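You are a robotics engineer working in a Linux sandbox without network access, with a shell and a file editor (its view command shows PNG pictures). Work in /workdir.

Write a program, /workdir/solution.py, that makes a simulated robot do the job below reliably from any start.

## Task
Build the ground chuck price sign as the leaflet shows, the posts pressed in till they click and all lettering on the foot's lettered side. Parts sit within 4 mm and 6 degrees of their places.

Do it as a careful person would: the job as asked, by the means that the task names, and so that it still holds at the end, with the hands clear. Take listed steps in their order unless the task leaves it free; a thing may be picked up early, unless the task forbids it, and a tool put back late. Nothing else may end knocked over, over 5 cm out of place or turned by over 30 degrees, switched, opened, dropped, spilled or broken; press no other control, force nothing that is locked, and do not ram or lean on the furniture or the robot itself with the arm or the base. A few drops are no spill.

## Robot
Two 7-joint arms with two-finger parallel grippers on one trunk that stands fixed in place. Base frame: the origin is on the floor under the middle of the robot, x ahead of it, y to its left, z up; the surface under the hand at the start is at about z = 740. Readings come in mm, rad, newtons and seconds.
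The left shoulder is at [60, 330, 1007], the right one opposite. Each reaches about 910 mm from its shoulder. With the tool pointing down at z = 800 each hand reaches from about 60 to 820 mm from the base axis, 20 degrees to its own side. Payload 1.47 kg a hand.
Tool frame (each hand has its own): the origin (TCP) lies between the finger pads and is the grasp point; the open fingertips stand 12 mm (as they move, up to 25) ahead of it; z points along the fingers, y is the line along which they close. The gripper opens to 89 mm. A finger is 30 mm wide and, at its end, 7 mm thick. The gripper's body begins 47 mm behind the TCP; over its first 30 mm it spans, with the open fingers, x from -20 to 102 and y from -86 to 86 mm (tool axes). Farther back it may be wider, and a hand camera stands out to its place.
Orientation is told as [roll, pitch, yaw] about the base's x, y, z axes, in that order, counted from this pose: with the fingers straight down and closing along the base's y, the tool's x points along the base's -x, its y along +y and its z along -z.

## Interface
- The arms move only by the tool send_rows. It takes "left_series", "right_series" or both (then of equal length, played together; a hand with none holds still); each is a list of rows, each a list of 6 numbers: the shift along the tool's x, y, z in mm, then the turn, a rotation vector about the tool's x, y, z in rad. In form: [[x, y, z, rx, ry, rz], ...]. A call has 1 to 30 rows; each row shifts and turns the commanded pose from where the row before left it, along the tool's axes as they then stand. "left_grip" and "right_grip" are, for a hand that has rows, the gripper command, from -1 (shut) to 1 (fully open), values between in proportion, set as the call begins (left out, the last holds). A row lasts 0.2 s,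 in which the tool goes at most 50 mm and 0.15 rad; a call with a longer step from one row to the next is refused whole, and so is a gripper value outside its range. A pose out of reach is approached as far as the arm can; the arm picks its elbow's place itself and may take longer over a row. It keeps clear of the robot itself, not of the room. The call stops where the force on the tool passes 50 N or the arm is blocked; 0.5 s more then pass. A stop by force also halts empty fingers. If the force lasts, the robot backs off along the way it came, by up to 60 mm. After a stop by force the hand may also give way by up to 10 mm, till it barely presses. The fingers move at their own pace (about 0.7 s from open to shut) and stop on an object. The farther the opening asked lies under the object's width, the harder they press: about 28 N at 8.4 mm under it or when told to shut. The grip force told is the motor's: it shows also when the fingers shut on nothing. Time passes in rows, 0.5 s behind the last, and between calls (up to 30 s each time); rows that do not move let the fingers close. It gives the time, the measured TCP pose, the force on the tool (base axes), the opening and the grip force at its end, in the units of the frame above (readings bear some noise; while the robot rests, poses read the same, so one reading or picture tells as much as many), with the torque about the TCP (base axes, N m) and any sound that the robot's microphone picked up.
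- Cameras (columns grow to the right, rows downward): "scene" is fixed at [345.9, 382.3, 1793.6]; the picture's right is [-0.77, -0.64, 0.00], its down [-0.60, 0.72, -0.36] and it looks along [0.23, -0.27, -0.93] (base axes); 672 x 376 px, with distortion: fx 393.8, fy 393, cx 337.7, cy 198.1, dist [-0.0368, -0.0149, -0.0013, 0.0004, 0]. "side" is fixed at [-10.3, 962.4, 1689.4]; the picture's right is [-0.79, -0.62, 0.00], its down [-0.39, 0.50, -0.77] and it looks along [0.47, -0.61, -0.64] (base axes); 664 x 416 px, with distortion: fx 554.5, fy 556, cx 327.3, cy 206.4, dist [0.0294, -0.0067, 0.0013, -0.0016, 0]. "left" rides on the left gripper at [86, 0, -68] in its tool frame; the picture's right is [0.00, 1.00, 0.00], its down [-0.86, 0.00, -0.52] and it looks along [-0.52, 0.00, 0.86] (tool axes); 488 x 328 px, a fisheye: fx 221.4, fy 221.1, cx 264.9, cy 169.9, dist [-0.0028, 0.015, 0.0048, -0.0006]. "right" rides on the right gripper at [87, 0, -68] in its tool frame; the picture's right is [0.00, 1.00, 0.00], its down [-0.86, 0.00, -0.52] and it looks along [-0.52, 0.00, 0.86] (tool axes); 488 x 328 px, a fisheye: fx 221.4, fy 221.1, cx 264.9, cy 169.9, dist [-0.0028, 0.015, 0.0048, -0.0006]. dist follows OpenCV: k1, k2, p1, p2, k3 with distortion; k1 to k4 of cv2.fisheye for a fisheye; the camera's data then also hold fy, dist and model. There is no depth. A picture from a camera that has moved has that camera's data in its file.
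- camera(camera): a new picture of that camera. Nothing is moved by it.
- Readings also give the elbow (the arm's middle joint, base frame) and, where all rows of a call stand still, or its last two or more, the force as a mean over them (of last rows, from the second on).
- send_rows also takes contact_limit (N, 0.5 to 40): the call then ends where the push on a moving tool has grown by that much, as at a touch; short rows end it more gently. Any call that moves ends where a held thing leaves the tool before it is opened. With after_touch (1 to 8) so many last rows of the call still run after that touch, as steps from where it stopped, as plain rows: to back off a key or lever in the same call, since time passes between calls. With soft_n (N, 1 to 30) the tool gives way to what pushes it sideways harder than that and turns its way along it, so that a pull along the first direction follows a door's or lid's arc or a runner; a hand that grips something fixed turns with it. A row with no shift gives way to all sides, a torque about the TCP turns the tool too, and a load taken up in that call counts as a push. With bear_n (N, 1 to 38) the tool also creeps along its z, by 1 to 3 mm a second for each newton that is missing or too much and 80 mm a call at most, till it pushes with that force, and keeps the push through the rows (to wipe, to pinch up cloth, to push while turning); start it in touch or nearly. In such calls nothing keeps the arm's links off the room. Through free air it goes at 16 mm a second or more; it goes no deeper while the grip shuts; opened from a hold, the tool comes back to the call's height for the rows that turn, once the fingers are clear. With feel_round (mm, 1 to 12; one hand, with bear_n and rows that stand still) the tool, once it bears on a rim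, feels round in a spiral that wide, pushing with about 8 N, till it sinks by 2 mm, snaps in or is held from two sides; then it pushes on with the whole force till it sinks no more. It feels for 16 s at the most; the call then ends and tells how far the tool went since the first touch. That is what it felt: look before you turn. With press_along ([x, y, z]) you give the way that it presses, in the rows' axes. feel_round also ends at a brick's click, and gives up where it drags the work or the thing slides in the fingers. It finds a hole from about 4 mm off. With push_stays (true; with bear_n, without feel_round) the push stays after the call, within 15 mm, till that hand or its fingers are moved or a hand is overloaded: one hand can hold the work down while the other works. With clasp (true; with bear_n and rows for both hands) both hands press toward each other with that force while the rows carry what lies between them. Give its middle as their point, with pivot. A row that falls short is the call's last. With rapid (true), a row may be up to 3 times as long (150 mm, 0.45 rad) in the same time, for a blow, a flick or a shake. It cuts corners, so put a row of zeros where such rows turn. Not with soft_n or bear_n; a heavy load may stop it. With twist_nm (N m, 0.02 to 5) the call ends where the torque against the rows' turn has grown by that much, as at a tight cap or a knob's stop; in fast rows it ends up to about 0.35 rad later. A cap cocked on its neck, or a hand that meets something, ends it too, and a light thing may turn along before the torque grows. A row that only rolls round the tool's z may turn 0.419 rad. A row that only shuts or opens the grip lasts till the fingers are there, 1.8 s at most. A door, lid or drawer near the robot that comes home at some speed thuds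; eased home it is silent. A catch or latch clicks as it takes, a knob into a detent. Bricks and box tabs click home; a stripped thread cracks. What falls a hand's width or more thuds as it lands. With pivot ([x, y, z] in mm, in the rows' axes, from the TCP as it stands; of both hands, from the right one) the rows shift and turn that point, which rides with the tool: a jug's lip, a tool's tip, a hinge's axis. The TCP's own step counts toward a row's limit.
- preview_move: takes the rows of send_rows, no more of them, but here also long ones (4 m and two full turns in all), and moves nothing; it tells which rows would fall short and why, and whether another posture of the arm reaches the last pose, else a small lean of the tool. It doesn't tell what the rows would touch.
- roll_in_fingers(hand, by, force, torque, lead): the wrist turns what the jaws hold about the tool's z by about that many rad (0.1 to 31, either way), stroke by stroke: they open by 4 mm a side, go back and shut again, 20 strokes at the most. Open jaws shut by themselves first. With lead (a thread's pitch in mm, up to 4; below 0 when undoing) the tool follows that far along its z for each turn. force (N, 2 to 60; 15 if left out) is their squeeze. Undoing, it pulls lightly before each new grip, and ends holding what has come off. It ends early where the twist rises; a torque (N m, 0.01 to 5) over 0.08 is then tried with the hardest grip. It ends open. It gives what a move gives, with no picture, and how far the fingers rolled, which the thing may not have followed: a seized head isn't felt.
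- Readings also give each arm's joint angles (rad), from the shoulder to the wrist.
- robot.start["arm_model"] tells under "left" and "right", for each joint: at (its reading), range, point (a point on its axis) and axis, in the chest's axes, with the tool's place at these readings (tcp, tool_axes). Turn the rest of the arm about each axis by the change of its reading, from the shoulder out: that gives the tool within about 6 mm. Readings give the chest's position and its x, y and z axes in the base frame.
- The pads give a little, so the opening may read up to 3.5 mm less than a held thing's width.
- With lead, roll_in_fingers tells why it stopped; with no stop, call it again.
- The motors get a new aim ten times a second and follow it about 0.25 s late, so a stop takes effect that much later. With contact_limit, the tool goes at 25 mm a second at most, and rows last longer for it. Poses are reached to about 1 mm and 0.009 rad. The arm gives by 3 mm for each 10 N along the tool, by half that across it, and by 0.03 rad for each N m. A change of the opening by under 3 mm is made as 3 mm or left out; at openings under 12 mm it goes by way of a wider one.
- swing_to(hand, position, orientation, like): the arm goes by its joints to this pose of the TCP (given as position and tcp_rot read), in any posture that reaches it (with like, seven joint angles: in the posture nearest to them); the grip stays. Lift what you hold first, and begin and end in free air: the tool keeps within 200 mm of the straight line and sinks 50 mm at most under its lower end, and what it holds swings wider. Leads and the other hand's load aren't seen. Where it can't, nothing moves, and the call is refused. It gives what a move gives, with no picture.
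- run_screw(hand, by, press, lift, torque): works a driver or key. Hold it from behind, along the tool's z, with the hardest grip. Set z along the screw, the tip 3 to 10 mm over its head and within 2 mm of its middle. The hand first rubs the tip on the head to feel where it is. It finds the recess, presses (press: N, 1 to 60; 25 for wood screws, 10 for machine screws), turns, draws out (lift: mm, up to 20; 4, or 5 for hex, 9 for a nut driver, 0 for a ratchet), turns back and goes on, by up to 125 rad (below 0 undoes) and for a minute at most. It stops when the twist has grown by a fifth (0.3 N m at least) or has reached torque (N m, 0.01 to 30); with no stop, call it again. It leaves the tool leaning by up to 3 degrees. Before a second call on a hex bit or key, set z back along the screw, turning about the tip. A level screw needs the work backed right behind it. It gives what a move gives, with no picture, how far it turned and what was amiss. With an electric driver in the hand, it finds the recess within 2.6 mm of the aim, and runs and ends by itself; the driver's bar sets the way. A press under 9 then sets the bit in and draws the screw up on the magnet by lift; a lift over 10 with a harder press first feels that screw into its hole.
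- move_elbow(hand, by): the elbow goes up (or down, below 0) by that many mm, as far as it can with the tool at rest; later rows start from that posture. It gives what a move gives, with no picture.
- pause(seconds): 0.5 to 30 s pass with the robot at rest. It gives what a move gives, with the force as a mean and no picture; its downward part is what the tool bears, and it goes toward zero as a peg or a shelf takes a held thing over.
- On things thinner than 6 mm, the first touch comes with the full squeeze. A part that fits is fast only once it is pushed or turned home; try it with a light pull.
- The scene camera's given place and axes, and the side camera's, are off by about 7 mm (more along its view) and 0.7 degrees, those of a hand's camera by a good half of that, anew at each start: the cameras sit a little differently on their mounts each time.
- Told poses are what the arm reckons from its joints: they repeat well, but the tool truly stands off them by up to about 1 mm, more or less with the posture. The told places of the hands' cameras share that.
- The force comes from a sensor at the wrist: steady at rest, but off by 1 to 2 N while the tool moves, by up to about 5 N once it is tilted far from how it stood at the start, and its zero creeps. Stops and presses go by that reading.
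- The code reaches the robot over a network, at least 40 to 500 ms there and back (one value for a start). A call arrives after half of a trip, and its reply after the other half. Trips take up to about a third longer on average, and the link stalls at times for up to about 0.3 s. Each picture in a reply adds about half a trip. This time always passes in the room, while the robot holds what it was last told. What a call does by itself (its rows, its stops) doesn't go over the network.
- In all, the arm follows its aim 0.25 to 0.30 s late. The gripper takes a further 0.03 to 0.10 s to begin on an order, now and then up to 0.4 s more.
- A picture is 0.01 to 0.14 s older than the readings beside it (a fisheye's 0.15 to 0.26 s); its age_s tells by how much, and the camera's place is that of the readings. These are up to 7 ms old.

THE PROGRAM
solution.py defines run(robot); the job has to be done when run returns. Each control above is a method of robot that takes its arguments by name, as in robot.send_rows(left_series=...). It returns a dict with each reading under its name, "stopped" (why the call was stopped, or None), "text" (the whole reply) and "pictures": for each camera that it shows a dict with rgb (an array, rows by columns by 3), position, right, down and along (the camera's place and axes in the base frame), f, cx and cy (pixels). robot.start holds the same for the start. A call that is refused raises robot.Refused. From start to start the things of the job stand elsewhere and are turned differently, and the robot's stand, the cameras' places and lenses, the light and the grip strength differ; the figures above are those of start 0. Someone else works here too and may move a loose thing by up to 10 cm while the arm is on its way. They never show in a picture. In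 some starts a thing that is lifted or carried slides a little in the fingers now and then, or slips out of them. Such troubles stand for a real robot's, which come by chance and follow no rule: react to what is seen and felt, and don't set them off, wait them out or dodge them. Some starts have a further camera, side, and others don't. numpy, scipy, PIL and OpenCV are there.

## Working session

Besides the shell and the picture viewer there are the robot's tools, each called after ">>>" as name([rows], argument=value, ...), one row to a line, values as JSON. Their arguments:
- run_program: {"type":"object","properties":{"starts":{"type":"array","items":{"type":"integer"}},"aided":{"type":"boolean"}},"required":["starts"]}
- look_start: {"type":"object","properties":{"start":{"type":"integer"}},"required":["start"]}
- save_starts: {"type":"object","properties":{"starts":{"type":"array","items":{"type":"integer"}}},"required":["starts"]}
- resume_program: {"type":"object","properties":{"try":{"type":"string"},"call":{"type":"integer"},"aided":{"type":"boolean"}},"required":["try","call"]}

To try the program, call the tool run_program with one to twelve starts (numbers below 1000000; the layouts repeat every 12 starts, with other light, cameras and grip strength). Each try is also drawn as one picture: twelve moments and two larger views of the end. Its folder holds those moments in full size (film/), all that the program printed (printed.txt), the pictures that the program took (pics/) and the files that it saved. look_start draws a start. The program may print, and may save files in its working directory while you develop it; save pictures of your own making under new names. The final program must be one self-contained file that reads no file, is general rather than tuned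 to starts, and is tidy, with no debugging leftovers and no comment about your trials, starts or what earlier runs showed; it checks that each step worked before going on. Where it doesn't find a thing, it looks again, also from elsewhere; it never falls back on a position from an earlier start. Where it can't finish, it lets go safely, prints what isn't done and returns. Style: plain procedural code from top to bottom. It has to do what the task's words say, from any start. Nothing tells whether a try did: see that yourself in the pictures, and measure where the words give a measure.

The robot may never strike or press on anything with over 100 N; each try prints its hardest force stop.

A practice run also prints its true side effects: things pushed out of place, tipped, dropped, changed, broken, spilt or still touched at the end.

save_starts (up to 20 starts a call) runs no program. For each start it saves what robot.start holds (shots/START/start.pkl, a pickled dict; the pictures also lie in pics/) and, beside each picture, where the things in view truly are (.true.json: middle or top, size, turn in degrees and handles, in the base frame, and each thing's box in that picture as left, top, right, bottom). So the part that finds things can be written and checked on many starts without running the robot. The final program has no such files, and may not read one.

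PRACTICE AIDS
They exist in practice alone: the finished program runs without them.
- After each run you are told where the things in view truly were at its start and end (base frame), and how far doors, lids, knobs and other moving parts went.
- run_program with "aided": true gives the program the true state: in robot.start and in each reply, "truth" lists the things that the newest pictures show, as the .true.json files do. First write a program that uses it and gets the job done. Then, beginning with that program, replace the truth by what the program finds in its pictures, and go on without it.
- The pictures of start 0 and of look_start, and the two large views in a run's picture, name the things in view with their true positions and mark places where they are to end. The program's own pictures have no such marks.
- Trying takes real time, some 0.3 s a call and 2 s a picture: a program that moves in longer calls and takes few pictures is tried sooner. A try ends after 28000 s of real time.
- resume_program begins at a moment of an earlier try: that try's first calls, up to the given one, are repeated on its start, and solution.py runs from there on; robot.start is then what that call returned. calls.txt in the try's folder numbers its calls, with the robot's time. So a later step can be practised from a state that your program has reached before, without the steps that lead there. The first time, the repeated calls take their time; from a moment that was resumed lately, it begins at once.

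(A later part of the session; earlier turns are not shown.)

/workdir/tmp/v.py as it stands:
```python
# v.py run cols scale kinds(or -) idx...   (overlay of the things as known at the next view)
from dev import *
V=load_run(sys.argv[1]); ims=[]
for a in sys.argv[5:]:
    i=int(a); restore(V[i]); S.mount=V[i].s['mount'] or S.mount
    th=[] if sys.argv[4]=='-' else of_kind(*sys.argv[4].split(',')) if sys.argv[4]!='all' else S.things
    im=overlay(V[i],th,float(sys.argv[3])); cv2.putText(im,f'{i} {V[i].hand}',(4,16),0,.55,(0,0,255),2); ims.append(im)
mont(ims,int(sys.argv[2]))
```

>>> run_program(starts=[36,37,38,39,40,41,42,43], aided=true)

```text
start 36: the program ran to its end; ended at 2166 s after 1068 calls; force stops 0; side effects: none; picture: runs/017_start36/film.png
truly, at the start (base frame, mm): price rail middle [663.0, 366.0, 751.0], turned 91.0 degrees; dollar tile middle [381.0, -215.0, 746.0], turned 12.0 degrees; figure three tile middle [586.0, -316.0, 746.0], turned -175.0 degrees; point tile middle [588.0, -197.0, 772.0], turned -106.0 degrees; figure nine tile middle [710.0, 24.0, 746.0], turned -95.0 degrees; figure eight tile middle [730.0, -96.0, 746.0], turned 175.0 degrees; ground chuck panel middle [594.0, 387.0, 774.0], turned -87.0 degrees; cross bar middle [733.0, 433.0, 755.0], turned -88.0 degrees; offer flag middle [725.0, 142.0, 777.0], turned -111.0 degrees; grooved post middle [817.0, -51.0, 828.0], turned -82.0 degrees; grooved post middle [825.0, -110.0, 828.0], turned -82.0 degrees; ground round panel middle [508.0, 430.0, 774.0], turned -90.0 degrees; figure four tile middle [528.0, -198.0, 781.0], turned -90.0 degrees; panel holder middle [508.0, 430.0, 748.0], turned -90.0 degrees; panel holder middle [594.0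, 387.0, 748.0], turned -87.0 degrees; tile holder middle [528.0, -230.0, 750.0], turned -90.0 degrees
truly, at the end (base frame, mm): price rail middle [608.0, 100.0, 787.0], turned -90.0 degrees; dollar tile middle [608.0, 178.0, 818.0], turned -90.0 degrees; figure three tile middle [608.0, 139.0, 818.0], turned -90.0 degrees; point tile middle [608.0, 101.0, 818.0], turned -90.0 degrees; figure nine tile middle [609.0, 61.0, 818.0], turned -90.0 degrees; figure eight tile middle [609.0, 22.0, 818.0], turned -90.0 degrees; ground chuck panel middle [608.0, 100.0, 876.0], turned -90.0 degrees; cross bar middle [608.0, 101.0, 918.0], turned -90.0 degrees; offer flag middle [608.0, 101.0, 949.0], turned -90.0 degrees; grooved post middle [608.0, -15.0, 835.0], turned -90.0 degrees; grooved post middle [608.0, 215.0, 835.0], turned -90.0 degrees; ground round panel middle [508.0, 430.0, 774.0], turned -90.0 degrees; panel holder middle [508.0, 430.0, 748.0], turned -90.0 degrees; figure six tile middle [528.0, -326.0, 780.0], turned -90.0 degrees; panel holder middle [593.0, 387.0, 748.0], turned -87.0 degrees
inject post [ 700.  104. 1008.]
Setback: the post slipped out of the right hand.
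Setback: the post is not in its seat.
Setback: the post has slid in the fingers.
Setback: the post has slid in the fingers.
Setback: the post is not where it was.
Setback: the tile has slid in the fingers.
Setback: the right hand missed the tile.
Setback: the tile has moved.
The sign is built.
calls 1068 pics 223 real 2025 cpu 139 built 12

start 37: the program ran to its end; ended at 4164 s after 2197 calls; force stops 0; side effects: none; picture: runs/017_start37/film.png
truly, at the start (base frame, mm): price rail middle [688.0, 382.0, 751.0], turned 100.0 degrees; dollar tile middle [400.0, -152.0, 746.0], turned -87.0 degrees; figure three tile middle [681.0, -311.0, 746.0], turned 5.0 degrees; point tile middle [465.0, 12.0, 746.0], turned 100.0 degrees; figure nine tile middle [403.0, -106.0, 746.0], turned 119.0 degrees; figure eight tile middle [886.0, -245.0, 746.0], turned 137.0 degrees; ground chuck panel middle [606.0, 301.0, 774.0], turned -93.0 degrees; cross bar middle [746.0, 345.0, 755.0], turned -90.0 degrees; offer flag middle [727.0, -96.0, 777.0], turned -73.0 degrees; grooved post middle [738.0, -235.0, 828.0], turned -90.0 degrees; grooved post middle [738.0, -295.0, 828.0], turned -90.0 degrees; ground round panel middle [508.0, 330.0, 774.0], turned -90.0 degrees; figure four tile middle [528.0, -298.0, 781.0], turned -90.0 degrees; panel holder middle [508.0, 330.0, 748.0], turned -90.0 degrees; tile holder middle [528.0, -330.0, 750.0], turned -90.0 degrees; panel holder middle [606.0, 301.0, 748.0], turned -93.0 degrees
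truly, at the end (base frame, mm): price rail middle [688.0, 382.0, 751.0], turned 100.0 degrees; dollar tile middle [400.0, -152.0, 746.0], turned -87.0 degrees; figure three tile middle [682.0, -356.0, 746.0], turned 5.0 degrees; point tile middle [465.0, 12.0, 746.0], turned 100.0 degrees; figure nine tile middle [403.0, -106.0, 746.0], turned 119.0 degrees; figure eight tile middle [886.0, -246.0, 746.0], turned 138.0 degrees; ground chuck panel middle [606.0, 301.0, 774.0], turned -93.0 degrees; cross bar middle [746.0, 345.0, 755.0], turned -90.0 degrees; offer flag middle [727.0, -96.0, 777.0], turned -73.0 degrees; grooved post middle [703.0, -241.0, 821.0], turned -89.0 degrees; grooved post middle [608.0, 115.0, 835.0], turned -90.0 degrees; figure six tile middle [528.0, -426.0, 780.0], turned -90.0 degrees; ground round panel middle [508.0, 330.0, 774.0], turned -90.0 degrees; panel holder middle [508.0, 330.0, 748.0], turned -90.0 degrees; figure four tile middle [528.0, -298.0, 781.0], turned -90.0 degrees; tile holder middle [528.0, -330.0, 750.0], turned -90.0 degrees
Setback: the right hand missed the tile.
Setback: the right hand missed the tile.
Setback: the right hand missed the tile.
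inject post [ 704. -240. 1024.]
Setback: the post slipped out of the right hand.
Setback: the post is not in its seat.
Setback: the post is not where it was.
Setback: the post is not where it was.
Not done: post, rail, tile, panel, bar, flag
calls 2197 pics 507 real 3757 cpu 850 built 2

start 38: the program ran to its end; ended at 1749 s after 1054 calls; force stops 0; side effects: none; picture: runs/017_start38/film.png
truly, at the start (base frame, mm): price rail middle [676.0, 472.0, 751.0], turned -90.0 degrees; dollar tile middle [819.0, -206.0, 746.0], turned 147.0 degrees; figure three tile middle [625.0, -403.0, 772.0], turned 59.0 degrees; point tile middle [580.0, -252.0, 746.0], turned -167.0 degrees; figure nine tile middle [558.0, -439.0, 746.0], turned 47.0 degrees; figure eight tile middle [421.0, -7.0, 746.0], turned 179.0 degrees; ground chuck panel middle [599.0, 466.0, 774.0], turned -83.0 degrees; cross bar middle [735.0, 459.0, 755.0], turned -95.0 degrees; offer flag middle [742.0, 101.0, 777.0], turned -116.0 degrees; grooved post middle [732.0, -136.0, 828.0], turned -94.0 degrees; grooved post middle [728.0, -196.0, 828.0], turned -94.0 degrees; figure four tile middle [528.0, -198.0, 781.0], turned -90.0 degrees; tile holder middle [528.0, -230.0, 750.0], turned -90.0 degrees; figure six tile middle [528.0, -326.0, 780.0], turned -90.0 degrees; figure seven tile middle [633.0, -198.0, 781.0], turned -90.0 degrees; ground round panel middle [508.0, 430.0, 774.0], turned -90.0 degrees
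truly, at the end (base frame, mm): price rail middle [608.0, 99.0, 787.0], turned -90.0 degrees; dollar tile middle [609.0, 177.0, 818.0], turned -90.0 degrees; figure three tile middle [609.0, 139.0, 818.0], turned -90.0 degrees; point tile middle [609.0, 99.0, 818.0], turned -90.0 degrees; figure nine tile middle [608.0, 60.0, 818.0], turned -90.0 degrees; figure eight tile middle [609.0, 22.0, 818.0], turned -90.0 degrees; ground chuck panel middle [608.0, 100.0, 876.0], turned -90.0 degrees; cross bar middle [608.0, 101.0, 918.0], turned -90.0 degrees; offer flag middle [609.0, 101.0, 949.0], turned -90.0 degrees; grooved post middle [608.0, 215.0, 835.0], turned 90.0 degrees; grooved post middle [608.0, -15.0, 835.0], turned -90.0 degrees; ground round panel middle [507.0, 430.0, 774.0], turned -90.0 degrees; panel holder middle [507.0, 430.0, 748.0], turned -90.0 degrees; figure six tile middle [528.0, -326.0, 780.0], turned -90.0 degrees; panel holder middle [617.0, 469.0, 748.0], turned -83.0 degrees
inject post [ 612.  195. 1008.]
Setback: the post slipped out of the right hand.
Setback: the post is not in its seat.
Setback: the rail slipped out of the left hand.
Setback: the right hand missed the tile.
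inject flag [740.  99. 878.]
Setback: the flag slipped out of the left hand.
The sign is built.
calls 1054 pics 217 real 1689 cpu 104 built 12

start 39: the program ran to its end; ended at 1819 s after 1140 calls; force stops 0; side effects: none; picture: runs/017_start39/film.png
truly, at the start (base frame, mm): price rail middle [693.0, 395.0, 751.0], turned 101.0 degrees; dollar tile middle [423.0, -87.0, 746.0], turned 120.0 degrees; figure three tile middle [383.0, -342.0, 746.0], turned -72.0 degrees; point tile middle [815.0, -1.0, 746.0], turned -48.0 degrees; figure nine tile middle [457.0, 52.0, 746.0], turned 122.0 degrees; figure eight tile middle [630.0, -562.0, 746.0], turned 102.0 degrees; ground chuck panel middle [607.0, 333.0, 774.0], turned -84.0 degrees; cross bar middle [754.0, 361.0, 755.0], turned -91.0 degrees; offer flag middle [718.0, 11.0, 777.0], turned -100.0 degrees; grooved post middle [726.0, -180.0, 828.0], turned -75.0 degrees; grooved post middle [741.0, -238.0, 828.0], turned -75.0 degrees; figure four tile middle [528.0, -298.0, 781.0], turned -90.0 degrees; sign foot middle [608.0, 0.0, 758.0], turned -90.0 degrees; figure seven tile middle [633.0, -298.0, 781.0], turned -90.0 degrees; tile holder middle [528.0, -330.0, 750.0], turned -90.0 degrees; ground round panel middle [508.0, 330.0, 774.0], turned -90.0 degrees
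truly, at the end (base frame, mm): price rail middle [608.0, 0.0, 787.0], turned -90.0 degrees; dollar tile middle [609.0, 77.0, 818.0], turned -90.0 degrees; figure three tile middle [609.0, 38.0, 818.0], turned -90.0 degrees; point tile middle [609.0, -1.0, 818.0], turned -90.0 degrees; figure nine tile middle [609.0, -39.0, 818.0], turned -90.0 degrees; figure eight tile middle [609.0, -78.0, 818.0], turned -90.0 degrees; ground chuck panel middle [608.0, 0.0, 876.0], turned -90.0 degrees; cross bar middle [608.0, 0.0, 918.0], turned -90.0 degrees; offer flag middle [608.0, 0.0, 949.0], turned -90.0 degrees; grooved post middle [608.0, 115.0, 835.0], turned 90.0 degrees; grooved post middle [608.0, -115.0, 835.0], turned -90.0 degrees; figure six tile middle [528.0, -426.0, 780.0], turned -90.0 degrees; ground round panel middle [508.0, 330.0, 774.0], turned -90.0 degrees; panel holder middle [508.0, 330.0, 748.0], turned -90.0 degrees; figure four tile middle [528.0, -298.0, 781.0], turned -90.0 degrees; tile holder middle [528.0, -330.0, 750.0], turned -90.0 degrees
Setback: the tile has slid in the fingers.
inject panel [ 608.  331. 1021.]
Setback: the panel slipped out of the left hand.
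Setback: the panel is not in its seat.
Setback: the panel slipped out of the right hand.
Setback: the panel is not in its seat.
The sign is built.
calls 1140 pics 217 real 1781 cpu 120 built 12

start 40: the program ran to its end; ended at 1592 s after 967 calls; force stops 0; side effects: none; picture: runs/017_start40/film.png
truly, at the start (base frame, mm): price rail middle [652.0, 280.0, 751.0], turned -94.0 degrees; dollar tile middle [426.0, -289.0, 746.0], turned 7.0 degrees; figure three tile middle [588.0, -310.0, 772.0], turned 51.0 degrees; point tile middle [566.0, -520.0, 746.0], turned 126.0 degrees; figure nine tile middle [849.0, -278.0, 746.0], turned -128.0 degrees; figure eight tile middle [330.0, -70.0, 746.0], turned -44.0 degrees; ground chuck panel middle [583.0, 282.0, 774.0], turned -87.0 degrees; cross bar middle [730.0, 313.0, 755.0], turned -92.0 degrees; offer flag middle [724.0, 78.0, 777.0], turned -112.0 degrees; grooved post middle [720.0, -252.0, 828.0], turned -94.0 degrees; grooved post middle [716.0, -312.0, 828.0], turned -94.0 degrees; figure four tile middle [528.0, -298.0, 781.0], turned -90.0 degrees; ground round panel middle [508.0, 330.0, 774.0], turned -90.0 degrees; tile holder middle [528.0, -330.0, 750.0], turned -90.0 degrees; figure six tile middle [528.0, -426.0, 780.0], turned -90.0 degrees; panel holder middle [508.0, 330.0, 748.0], turned -90.0 degrees
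truly, at the end (base frame, mm): price rail middle [763.0, 249.0, 749.0], turned -90.0 degrees; dollar tile middle [426.0, -289.0, 746.0], turned 7.0 degrees; figure three tile middle [588.0, -310.0, 772.0], turned 51.0 degrees; point tile middle [566.0, -520.0, 746.0], turned 126.0 degrees; figure nine tile middle [849.0, -278.0, 746.0], turned -128.0 degrees; figure eight tile middle [330.0, -70.0, 746.0], turned -44.0 degrees; ground chuck panel middle [583.0, 282.0, 774.0], turned -87.0 degrees; cross bar middle [728.0, 313.0, 755.0], turned -93.0 degrees; offer flag middle [724.0, 78.0, 777.0], turned -112.0 degrees; grooved post middle [608.0, 115.0, 835.0], turned -90.0 degrees; grooved post middle [608.0, -115.0, 835.0], turned -90.0 degrees; figure six tile middle [528.0, -426.0, 780.0], turned -90.0 degrees; ground round panel middle [508.0, 330.0, 774.0], turned -90.0 degrees; panel holder middle [508.0, 330.0, 748.0], turned -90.0 degrees; figure four tile middle [528.0, -298.0, 781.0], turned -90.0 degrees; tile holder middle [528.0, -330.0, 750.0], turned -90.0 degrees
Setback: the post has moved.
inject rail [651. 278. 993.]
Setback: the rail slipped out of the left hand.
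Setback: the rail is not in its seat.
Setback: the left hand missed the rail.
Setback: the left hand missed the rail.
Setback: the left hand missed the rail.
Setback: the left hand missed the rail.
Setback: the left hand missed the rail.
Setback: the left hand missed the rail.
Setback: the left hand missed the rail.
Setback: the left hand missed the rail.
Setback: the left hand missed the rail.
Setback: the left hand missed the rail.
Setback: the left hand missed the rail.
Setback: the left hand missed the rail.
Setback: the left hand missed the rail.
Setback: the left hand missed the rail.
Setback: the left hand missed the rail.
Setback: the left hand missed the rail.
Setback: the left hand missed the rail.
Setback: the left hand missed the rail.
Setback: the left hand missed the rail.
Setback: the left hand missed the rail.
Setback: the left hand missed the rail.
Setback: the left hand missed the rail.
Setback: the left hand missed the rail.
Setback: the left hand missed the rail.
Setback: the left hand missed the rail.
Setback: the left hand missed the rail.
Setback: the left hand missed the rail.
Setback: the left hand missed the rail.
Not done: rail, tile, panel, bar, flag
calls 967 pics 157 real 1400 cpu 91 built 3

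start 41: the program ran to its end; ended at 3897 s after 2505 calls; force stops 0; side effects: none; picture: runs/017_start41/film.png
truly, at the start (base frame, mm): price rail middle [681.0, 385.0, 751.0], turned -87.0 degrees; dollar tile middle [633.0, -61.0, 746.0], turned -95.0 degrees; figure three tile middle [404.0, -212.0, 746.0], turned 6.0 degrees; point tile middle [461.0, 53.0, 746.0], turned -63.0 degrees; figure nine tile middle [688.0, -413.0, 746.0], turned 162.0 degrees; figure eight tile middle [413.0, -95.0, 746.0], turned -167.0 degrees; ground chuck panel middle [596.0, 446.0, 774.0], turned -82.0 degrees; cross bar middle [740.0, 426.0, 755.0], turned -95.0 degrees; offer flag middle [724.0, 174.0, 777.0], turned -87.0 degrees; grooved post middle [845.0, -14.0, 828.0], turned -93.0 degrees; grooved post middle [842.0, -74.0, 828.0], turned -93.0 degrees; ground round panel middle [508.0, 430.0, 774.0], turned -90.0 degrees; figure four tile middle [528.0, -198.0, 781.0], turned -90.0 degrees; panel holder middle [508.0, 430.0, 748.0], turned -90.0 degrees; sign foot middle [608.0, 100.0, 758.0], turned -90.0 degrees; tile holder middle [528.0, -230.0, 750.0], turned -90.0 degrees
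truly, at the end (base frame, mm): price rail middle [608.0, 100.0, 787.0], turned -90.0 degrees; dollar tile middle [609.0, 178.0, 818.0], turned -90.0 degrees; figure three tile middle [608.0, 140.0, 818.0], turned -90.0 degrees; point tile middle [202.0, 209.0, 746.0], turned -82.0 degrees; figure nine tile middle [608.0, 61.0, 818.0], turned -90.0 degrees; figure eight tile middle [609.0, 22.0, 818.0], turned -90.0 degrees; ground chuck panel middle [596.0, 446.0, 774.0], turned -82.0 degrees; cross bar middle [740.0, 426.0, 755.0], turned -95.0 degrees; offer flag middle [724.0, 174.0, 777.0], turned -87.0 degrees; grooved post middle [608.0, 215.0, 835.0], turned -90.0 degrees; grooved post middle [608.0, -15.0, 835.0], turned -90.0 degrees; ground round panel middle [508.0, 430.0, 774.0], turned -90.0 degrees; panel holder middle [508.0, 430.0, 748.0], turned -90.0 degrees; figure six tile middle [528.0, -326.0, 780.0], turned -90.0 degrees; panel holder middle [596.0, 446.0, 748.0], turned -82.0 degrees
Setback: the tile slipped out of the right hand.
inject tile [418. -13. 960.]
Setback: the tile slipped out of the right hand.
Setback: the tile slipped out of the right hand.
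Not done: tile, panel, bar, flag
calls 2505 pics 570 real 3341 cpu 359 built 8

start 42: the program ran to its end; ended at 1412 s after 910 calls; force stops 0; side effects: none; picture: runs/017_start42/film.png
truly, at the start (base frame, mm): price rail middle [670.0, 564.0, 751.0], turned 82.0 degrees; dollar tile middle [386.0, -45.0, 746.0], turned -111.0 degrees; figure three tile middle [731.0, 68.0, 746.0], turned -173.0 degrees; point tile middle [482.0, 255.0, 746.0], turned -171.0 degrees; figure nine tile middle [523.0, 133.0, 746.0], turned -9.0 degrees; figure eight tile middle [628.0, -337.0, 746.0], turned -76.0 degrees; ground chuck panel middle [592.0, 535.0, 774.0], turned -94.0 degrees; cross bar middle [739.0, 444.0, 755.0], turned -85.0 degrees; offer flag middle [723.0, 192.0, 777.0], turned -103.0 degrees; grooved post middle [763.0, -53.0, 828.0], turned -92.0 degrees; grooved post middle [761.0, -113.0, 828.0], turned -92.0 degrees; figure four tile middle [508.0, -134.0, 781.0], turned -80.0 degrees; figure seven tile middle [633.0, -98.0, 781.0], turned -90.0 degrees; tile holder middle [514.0, -165.0, 750.0], turned -80.0 degrees; tile holder middle [633.0, -130.0, 750.0], turned -90.0 degrees; ground round panel middle [508.0, 530.0, 774.0], turned -90.0 degrees
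truly, at the end (base frame, mm): price rail middle [608.0, 201.0, 787.0], turned -90.0 degrees; dollar tile middle [608.0, 279.0, 818.0], turned -90.0 degrees; figure three tile middle [608.0, 240.0, 818.0], turned -90.0 degrees; point tile middle [608.0, 201.0, 818.0], turned -90.0 degrees; figure nine tile middle [609.0, 162.0, 818.0], turned -90.0 degrees; figure eight tile middle [608.0, 123.0, 818.0], turned -90.0 degrees; ground chuck panel middle [608.0, 201.0, 876.0], turned -90.0 degrees; cross bar middle [608.0, 201.0, 918.0], turned -90.0 degrees; offer flag middle [608.0, 201.0, 949.0], turned -90.0 degrees; grooved post middle [608.0, 315.0, 835.0], turned -90.0 degrees; grooved post middle [608.0, 85.0, 835.0], turned -90.0 degrees; ground round panel middle [508.0, 530.0, 774.0], turned -90.0 degrees; panel holder middle [508.0, 530.0, 748.0], turned -90.0 degrees; panel holder middle [589.0, 535.0, 748.0], turned -94.0 degrees
Setback: the post has slid in the fingers.
Setback: the post has slid in the fingers.
Setback: the right hand missed the tile.
Setback: the right hand missed the tile.
inject panel [595. 536. 997.]
Setback: the panel slipped out of the left hand.
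Setback: the panel is not in its seat.
Setback: the left hand missed the panel.
Setback: the panel has moved.
Setback: the left hand missed the panel.
The sign is built.
calls 910 pics 186 real 1454 cpu 96 built 12

start 43: the program ran to its end; ended at 1568 s after 955 calls; force stops 0; side effects: none; picture: runs/017_start43/film.png
truly, at the start (base frame, mm): price rail middle [679.0, 275.0, 751.0], turned -84.0 degrees; dollar tile middle [461.0, -58.0, 746.0], turned -129.0 degrees; figure three tile middle [374.0, -109.0, 746.0], turned 27.0 degrees; point tile middle [361.0, -344.0, 746.0], turned 124.0 degrees; figure nine tile middle [716.0, -60.0, 746.0], turned -167.0 degrees; figure eight tile middle [702.0, -247.0, 746.0], turned 3.0 degrees; ground chuck panel middle [608.0, 356.0, 774.0], turned -87.0 degrees; cross bar middle [734.0, 300.0, 755.0], turned -87.0 degrees; offer flag middle [722.0, 59.0, 777.0], turned -96.0 degrees; grooved post middle [844.0, -182.0, 828.0], turned -108.0 degrees; grooved post middle [826.0, -239.0, 828.0], turned -108.0 degrees; ground round panel middle [508.0, 330.0, 774.0], turned -90.0 degrees; figure four tile middle [528.0, -298.0, 781.0], turned -90.0 degrees; panel holder middle [508.0, 330.0, 748.0], turned -90.0 degrees; tile holder middle [528.0, -330.0, 750.0], turned -90.0 degrees; figure seven tile middle [633.0, -298.0, 781.0], turned -90.0 degrees
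truly, at the end (base frame, mm): price rail middle [608.0, -1.0, 787.0], turned -90.0 degrees; dollar tile middle [609.0, 77.0, 818.0], turned -90.0 degrees; figure three tile middle [608.0, 38.0, 818.0], turned -90.0 degrees; point tile middle [608.0, 0.0, 818.0], turned -90.0 degrees; figure nine tile middle [609.0, -40.0, 818.0], turned -90.0 degrees; figure eight tile middle [609.0, -79.0, 818.0], turned -90.0 degrees; ground chuck panel middle [608.0, 0.0, 876.0], turned -90.0 degrees; cross bar middle [608.0, 0.0, 918.0], turned -90.0 degrees; offer flag middle [609.0, 0.0, 949.0], turned -90.0 degrees; grooved post middle [608.0, -115.0, 835.0], turned -90.0 degrees; grooved post middle [608.0, 115.0, 835.0], turned -90.0 degrees; figure six tile middle [528.0, -426.0, 780.0], turned -90.0 degrees; ground round panel middle [508.0, 330.0, 774.0], turned -90.0 degrees; panel holder middle [508.0, 330.0, 748.0], turned -90.0 degrees; figure four tile middle [528.0, -298.0, 781.0], turned -90.0 degrees; tile holder middle [528.0, -330.0, 750.0], turned -90.0 degrees
Setback: the right hand missed the tile.
Setback: the tile has moved.
Setback: the flag is not where it was.
inject flag [ 706.  -82. 1001.]
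Setback: the flag slipped out of the left hand.
The sign is built.
calls 955 pics 190 real 1568 cpu 97 built 12
```

```bash
cd /workdir; W=140 ./lgs 017_start40 "rail slipped" 30 | grep -v settle | tail -22; ./lg 017_start40 | grep -B14 -E "missed the rail" | grep -E "> pick_up|contact_limit=6|gap [0-9.]+ n1 $" | sed -E 's/stopped in row ([0-9]+).*/STOP \1/' | cut -c1-125 | sed -n '1,10p;60,72p'
```

```text
270 < check_seat SETBACK the rail is not in its seat
322  < take_stock {}
323  stock foot:0.63 leaflet:0.60 panel:0.70 panel holder:0.78 spare panel:0.88 panel holder:0.88 flag:0.79 flag holder:0.72 tile:0.76 tile:
324 > examine <rail [775 280 749] q0.87>
334  ink rail ['0.014 d0.83 s1.00', None] None
336  truth price rail est-true [-0.34 -1.24 -0.] yaw -90.0 tilt 90 est yaw -90.1 tilt 90.0
337 < plan_pick None <rail [775 280 749] q0.67>
338 > drag <rail [775 280 749] q0.67>
346 < drag None <rail [765 263 749] q0.67>
349 > examine <rail [765 263 749] q0.67>
359  ink rail [None, '0.017 d0.88 s1.00'] None
361  truth price rail est-true [0.17 -1.06 -0.] yaw -90.0 tilt 90 est yaw -90.1 tilt 90.0
362 < plan_pick None <rail [767 264 749] q0.46>
363 > drag <rail [767 264 749] q0.46>
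371 < drag None <rail [757 247 749] q0.46>
374 > examine <rail [757 247 749] q0.46>
384  ink rail [None, '0.016 d0.91 s1.00'] None
386  truth price rail est-true [-0.77 -0.59 -0.] yaw -90.0 tilt 90 est yaw -90.2 tilt 90.0
387 < plan_pick None <rail [759 248 749] q0.60>
388 > drag <rail [759 248 749] q0.60>
396 < drag None <rail [764 267 749] q0.60>
399 > examine <rail [764 267 749] q0.60>
> pick_up <rail [766.32 266.39 749.] q0.48> {cost=11.46 hand=left width=22.00 spare=7}
 # 363 send_ l [754.4 318.5 859.8] F [0.1 -0.2 0.] gap 28.9 n1 
 # 367 send_ l [765.8 331.5 840.8] F [0.2 -0.4 0.1] gap 28.9 n1 
 # 368 send_ l [767. 331.7 787.] F [-0.2 -0.4 1.2] gap 28.9 n15 contact_limit=6 STOP 14
 # 369 send_ l [765.2 330.7 786.9] F [-0.1 -0.3 0.6] gap 28.9 n1 
> pick_up <rail [766.42 266.47 749.] q0.51> {cost=11.80 hand=left width=22.00 spare=7}
 # 384 send_ l [756.8 316.6 860.3] F [0.1 -0.4 -0.1] gap 28.9 n1 
 # 392 send_ l [766.5 333. 839.2] F [0.1 -0.1 -0.1] gap 28.9 n1 
 # 393 send_ l [766.8 333.1 786.5] F [0.1 0.1 0.5] gap 28.9 n14 contact_limit=6 STOP 13
 # 394 send_ l [766.4 333.1 786.5] F [0.1 -0.3 0.6] gap 28.9 n1 
 # 622 send_ l [763.1 270.3 775.] F [0.1 -0.3 0.5] gap 28.9 n15 contact_limit=6 STOP 15
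 # 623 send_ l [763.1 270.3 775.] F [0. -0.3 0.5] gap 28.9 n1 
> pick_up <rail [763.03 248.52 749.] q0.81> {cost=12.16 hand=left width=22.00 spare=7}
 # 637 send_ l [740.1 258.5 870.6] F [0.1 -0.5 0.] gap 28.9 n1 
 # 641 send_ l [762.4 225.8 840.5] F [-0.1 -0.1 -0.5] gap 28.9 n1 
 # 642 send_ l [762.2 225.9 775.1] F [-0.3 -0.2 0.8] gap 28.9 n15 contact_limit=6 STOP 15
 # 643 send_ l [762.4 225.8 775.1] F [0. -0.4 -0.1] gap 28.9 n1 
> pick_up <rail [763.04 248.54 749.] q0.80> {cost=12.18 hand=left width=22.00 spare=7}
 # 657 send_ l [739.8 259.3 870.7] F [-0.1 -0.6 0.] gap 28.9 n1 
 # 661 send_ l [762.1 203.2 839.7] F [-0.3 -0.6 -0.1] gap 28.9 n1 
 # 662 send_ l [762.9 203. 774.9] F [-0.5 -0.4 0.] gap 28.9 n14 contact_limit=6 STOP 14
 # 663 send_ l [762. 203.2 775.1] F [0. -0.4 0.3] gap 28.9 n1 
> pick_up <rail [763.03 248.43 749.] q0.80> {cost=12.21 hand=left width=22.00 spare=7}
```

```bash
cd /workdir && ./lg 017_start40 | grep -E "@ view|# (367|641) " | grep -B3 -E "# (367|641) " | cut -c1-60; ./lg 017_start40 324 336 | grep view
```

```text
 @ view 71 left call 356
 @ view 72 left call 362
 @ view 73 left call 366
 # 367 send_ l [765.8 331.5 840.8] F [0.2 -0.4 0.1] gap 28.9
--
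 @ view 109 left call 630
 @ view 110 left call 636
 @ view 111 left call 640
 # 641 send_ l [762.4 225.8 840.5] F [-0.1 -0.1 -0.5] gap 28
 @ view 65 left call 299
 @ view 66 left call 305
```

```bash
cd /workdir && ./py tmp/v.py 017_start40 3 1.1 rail,bar 65 66 72 109 110 111
```

```text
(no output)
```

View /workdir/tmp/a.png

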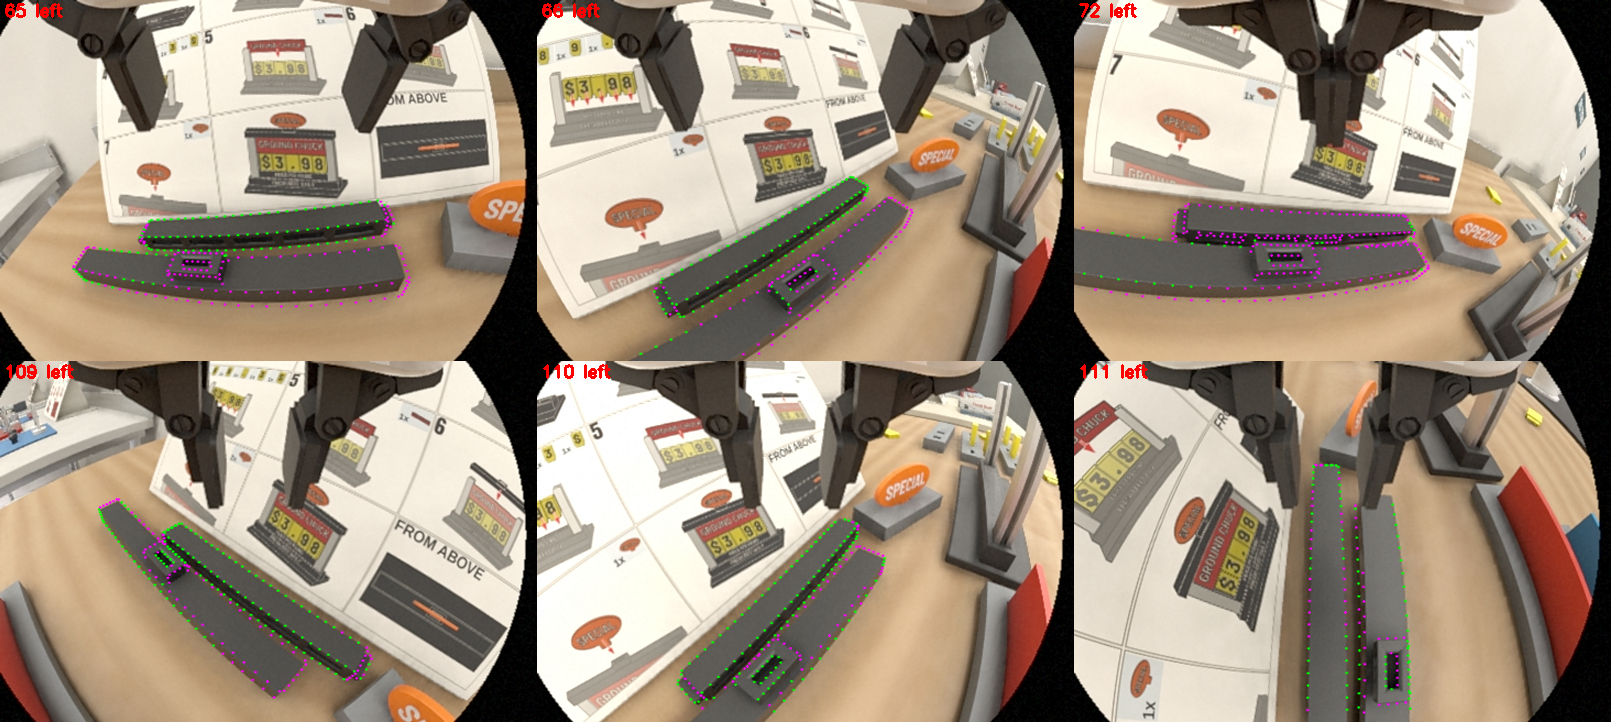

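```bash
cd /workdir && ./lg 017_start41 | grep -E "left the tool|INJECT" | cut -c1-90; W=140 ./lgs 017_start41 "first_look" 400 | grep -B7 "slipped" | grep -v -E "settle|ink" | tail -22; python - <<'E'
from PIL import Image
im=Image.open('/workdir/runs/017_start41/film.png'); print(im.size)
import glob
f=sorted(glob.glob('/workdir/runs/017_start41/film/*'))[-1]; print(f); Image.open(f).save('/workdir/tmp/a.png'); print(Image.open(f).size)
E
```

```text
 # 98 swing r [457.6 185.2 831.3] F [0.3 0.7 0.2] gap 0.0 dq0.08 stopped (right hand): the
 INJECT drop tile [418.1, -12.6, 960.2]
 # 333 swing r [418.1 -12.6 960.2] F [2.8 -1.6 0.8] gap 0.0 dq0.02 the held thing left the
 # 503 swing r [427. 26.6 984.1] F [2.1 -1. 1.4] gap 0.0 dq0.03 stopped (right hand): the 
70 > examine <tile [632 -61.54 746] q0.77>
83  truth dollar tile est-true [-0.4 -0.36 0.] yaw -95.0 tilt 90 est yaw -95.2 tilt 90.0
84 < plan_pick {cost=21.74 hand=right width=64.00 spare=14.00} <tile [632 -61.36 746] q0.61>
85 > pick_up <tile [632 -61.36 746] q0.61> {cost=21.74 hand=right width=64.00 spare=14.00}
94 > lay_down right
96 < lay_down SETBACK the tile slipped out of the right hand
--
363  truth figure eight tile est-true [0.21 0.48 -0.] yaw -167 tilt 90 est yaw -166 tilt 90.0
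364 < plan_pick {cost=6.38 hand=right width=36.00 spare=14.00} <tile [413 -94.52 746] q0.71>
365 > pick_up <tile [413 -94.52 746] q0.71> {cost=6.38 hand=right width=36.00 spare=14.00}
374 > show right
376  INJECT drop tile [418, -12.6, 960]
378 < show SETBACK the tile slipped out of the right hand
--
541 < plan_pick {cost=6.33 hand=right width=36.00 spare=14.00} <tile [458 51.33 746] q0.73>
542 > pick_up <tile [458 51.33 746] q0.73> {cost=6.33 hand=right width=36.00 spare=14.00}
557 > show right
565  < measure_held 0.37
566  truth point tile est-true [2.06 -1.93 -8.96] yaw -166 tilt 19 est yaw -166 tilt 14.3
569 > show right
571 < show SETBACK the tile slipped out of the right hand
(1280, 1000)
/workdir/runs/017_start41/film/11_3897s.png
(640, 400)
```

View /workdir/tmp/a.png

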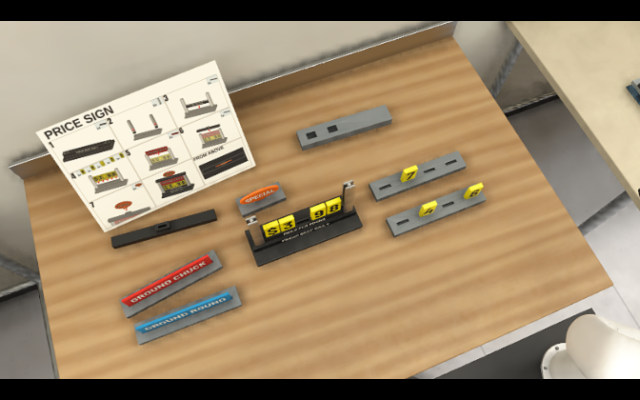

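```bash
cd /workdir && ls && wc -l src/*.py && cat inject.json
```

```text
__pycache__
build.py
dev.py
edit.py
hooks.py
inject.json
inject.py
lg
lgs
lib0.py
pics
py
runs
shots
sign.py
solution.py
src
start0
tmp
vis0.py
wrap.py
  132 src/a_geometry.py
  112 src/b_shapes.py
  193 src/c_camera.py
  247 src/d_finding.py
  279 src/e_arms.py
  207 src/f_planning.py
  353 src/g_looking.py
  349 src/h_handling.py
  157 src/i_job.py
 2029 total
{"36":{"post":[1,0.5]},"37":{"post":[1,1.0],"bar":[1,0.3]},"38":{"post":[2,0.6],"flag":[1,1.0]},"39":{"panel":[1,1.0]},"40":{"rail":[1,1.0]},"41":{"tile":[3,1.0],"bar":[1,1.0]},
"42":{"panel":[1,0.8]},"43":{"flag":[1,0.8]},"44":{"post":[1,0.3]},"45":{"rail":[1,0.8]},"46":{"bar":[1,0.6]},"47":{"tile":[6,1.0],"panel":[2,1.0]}}
```

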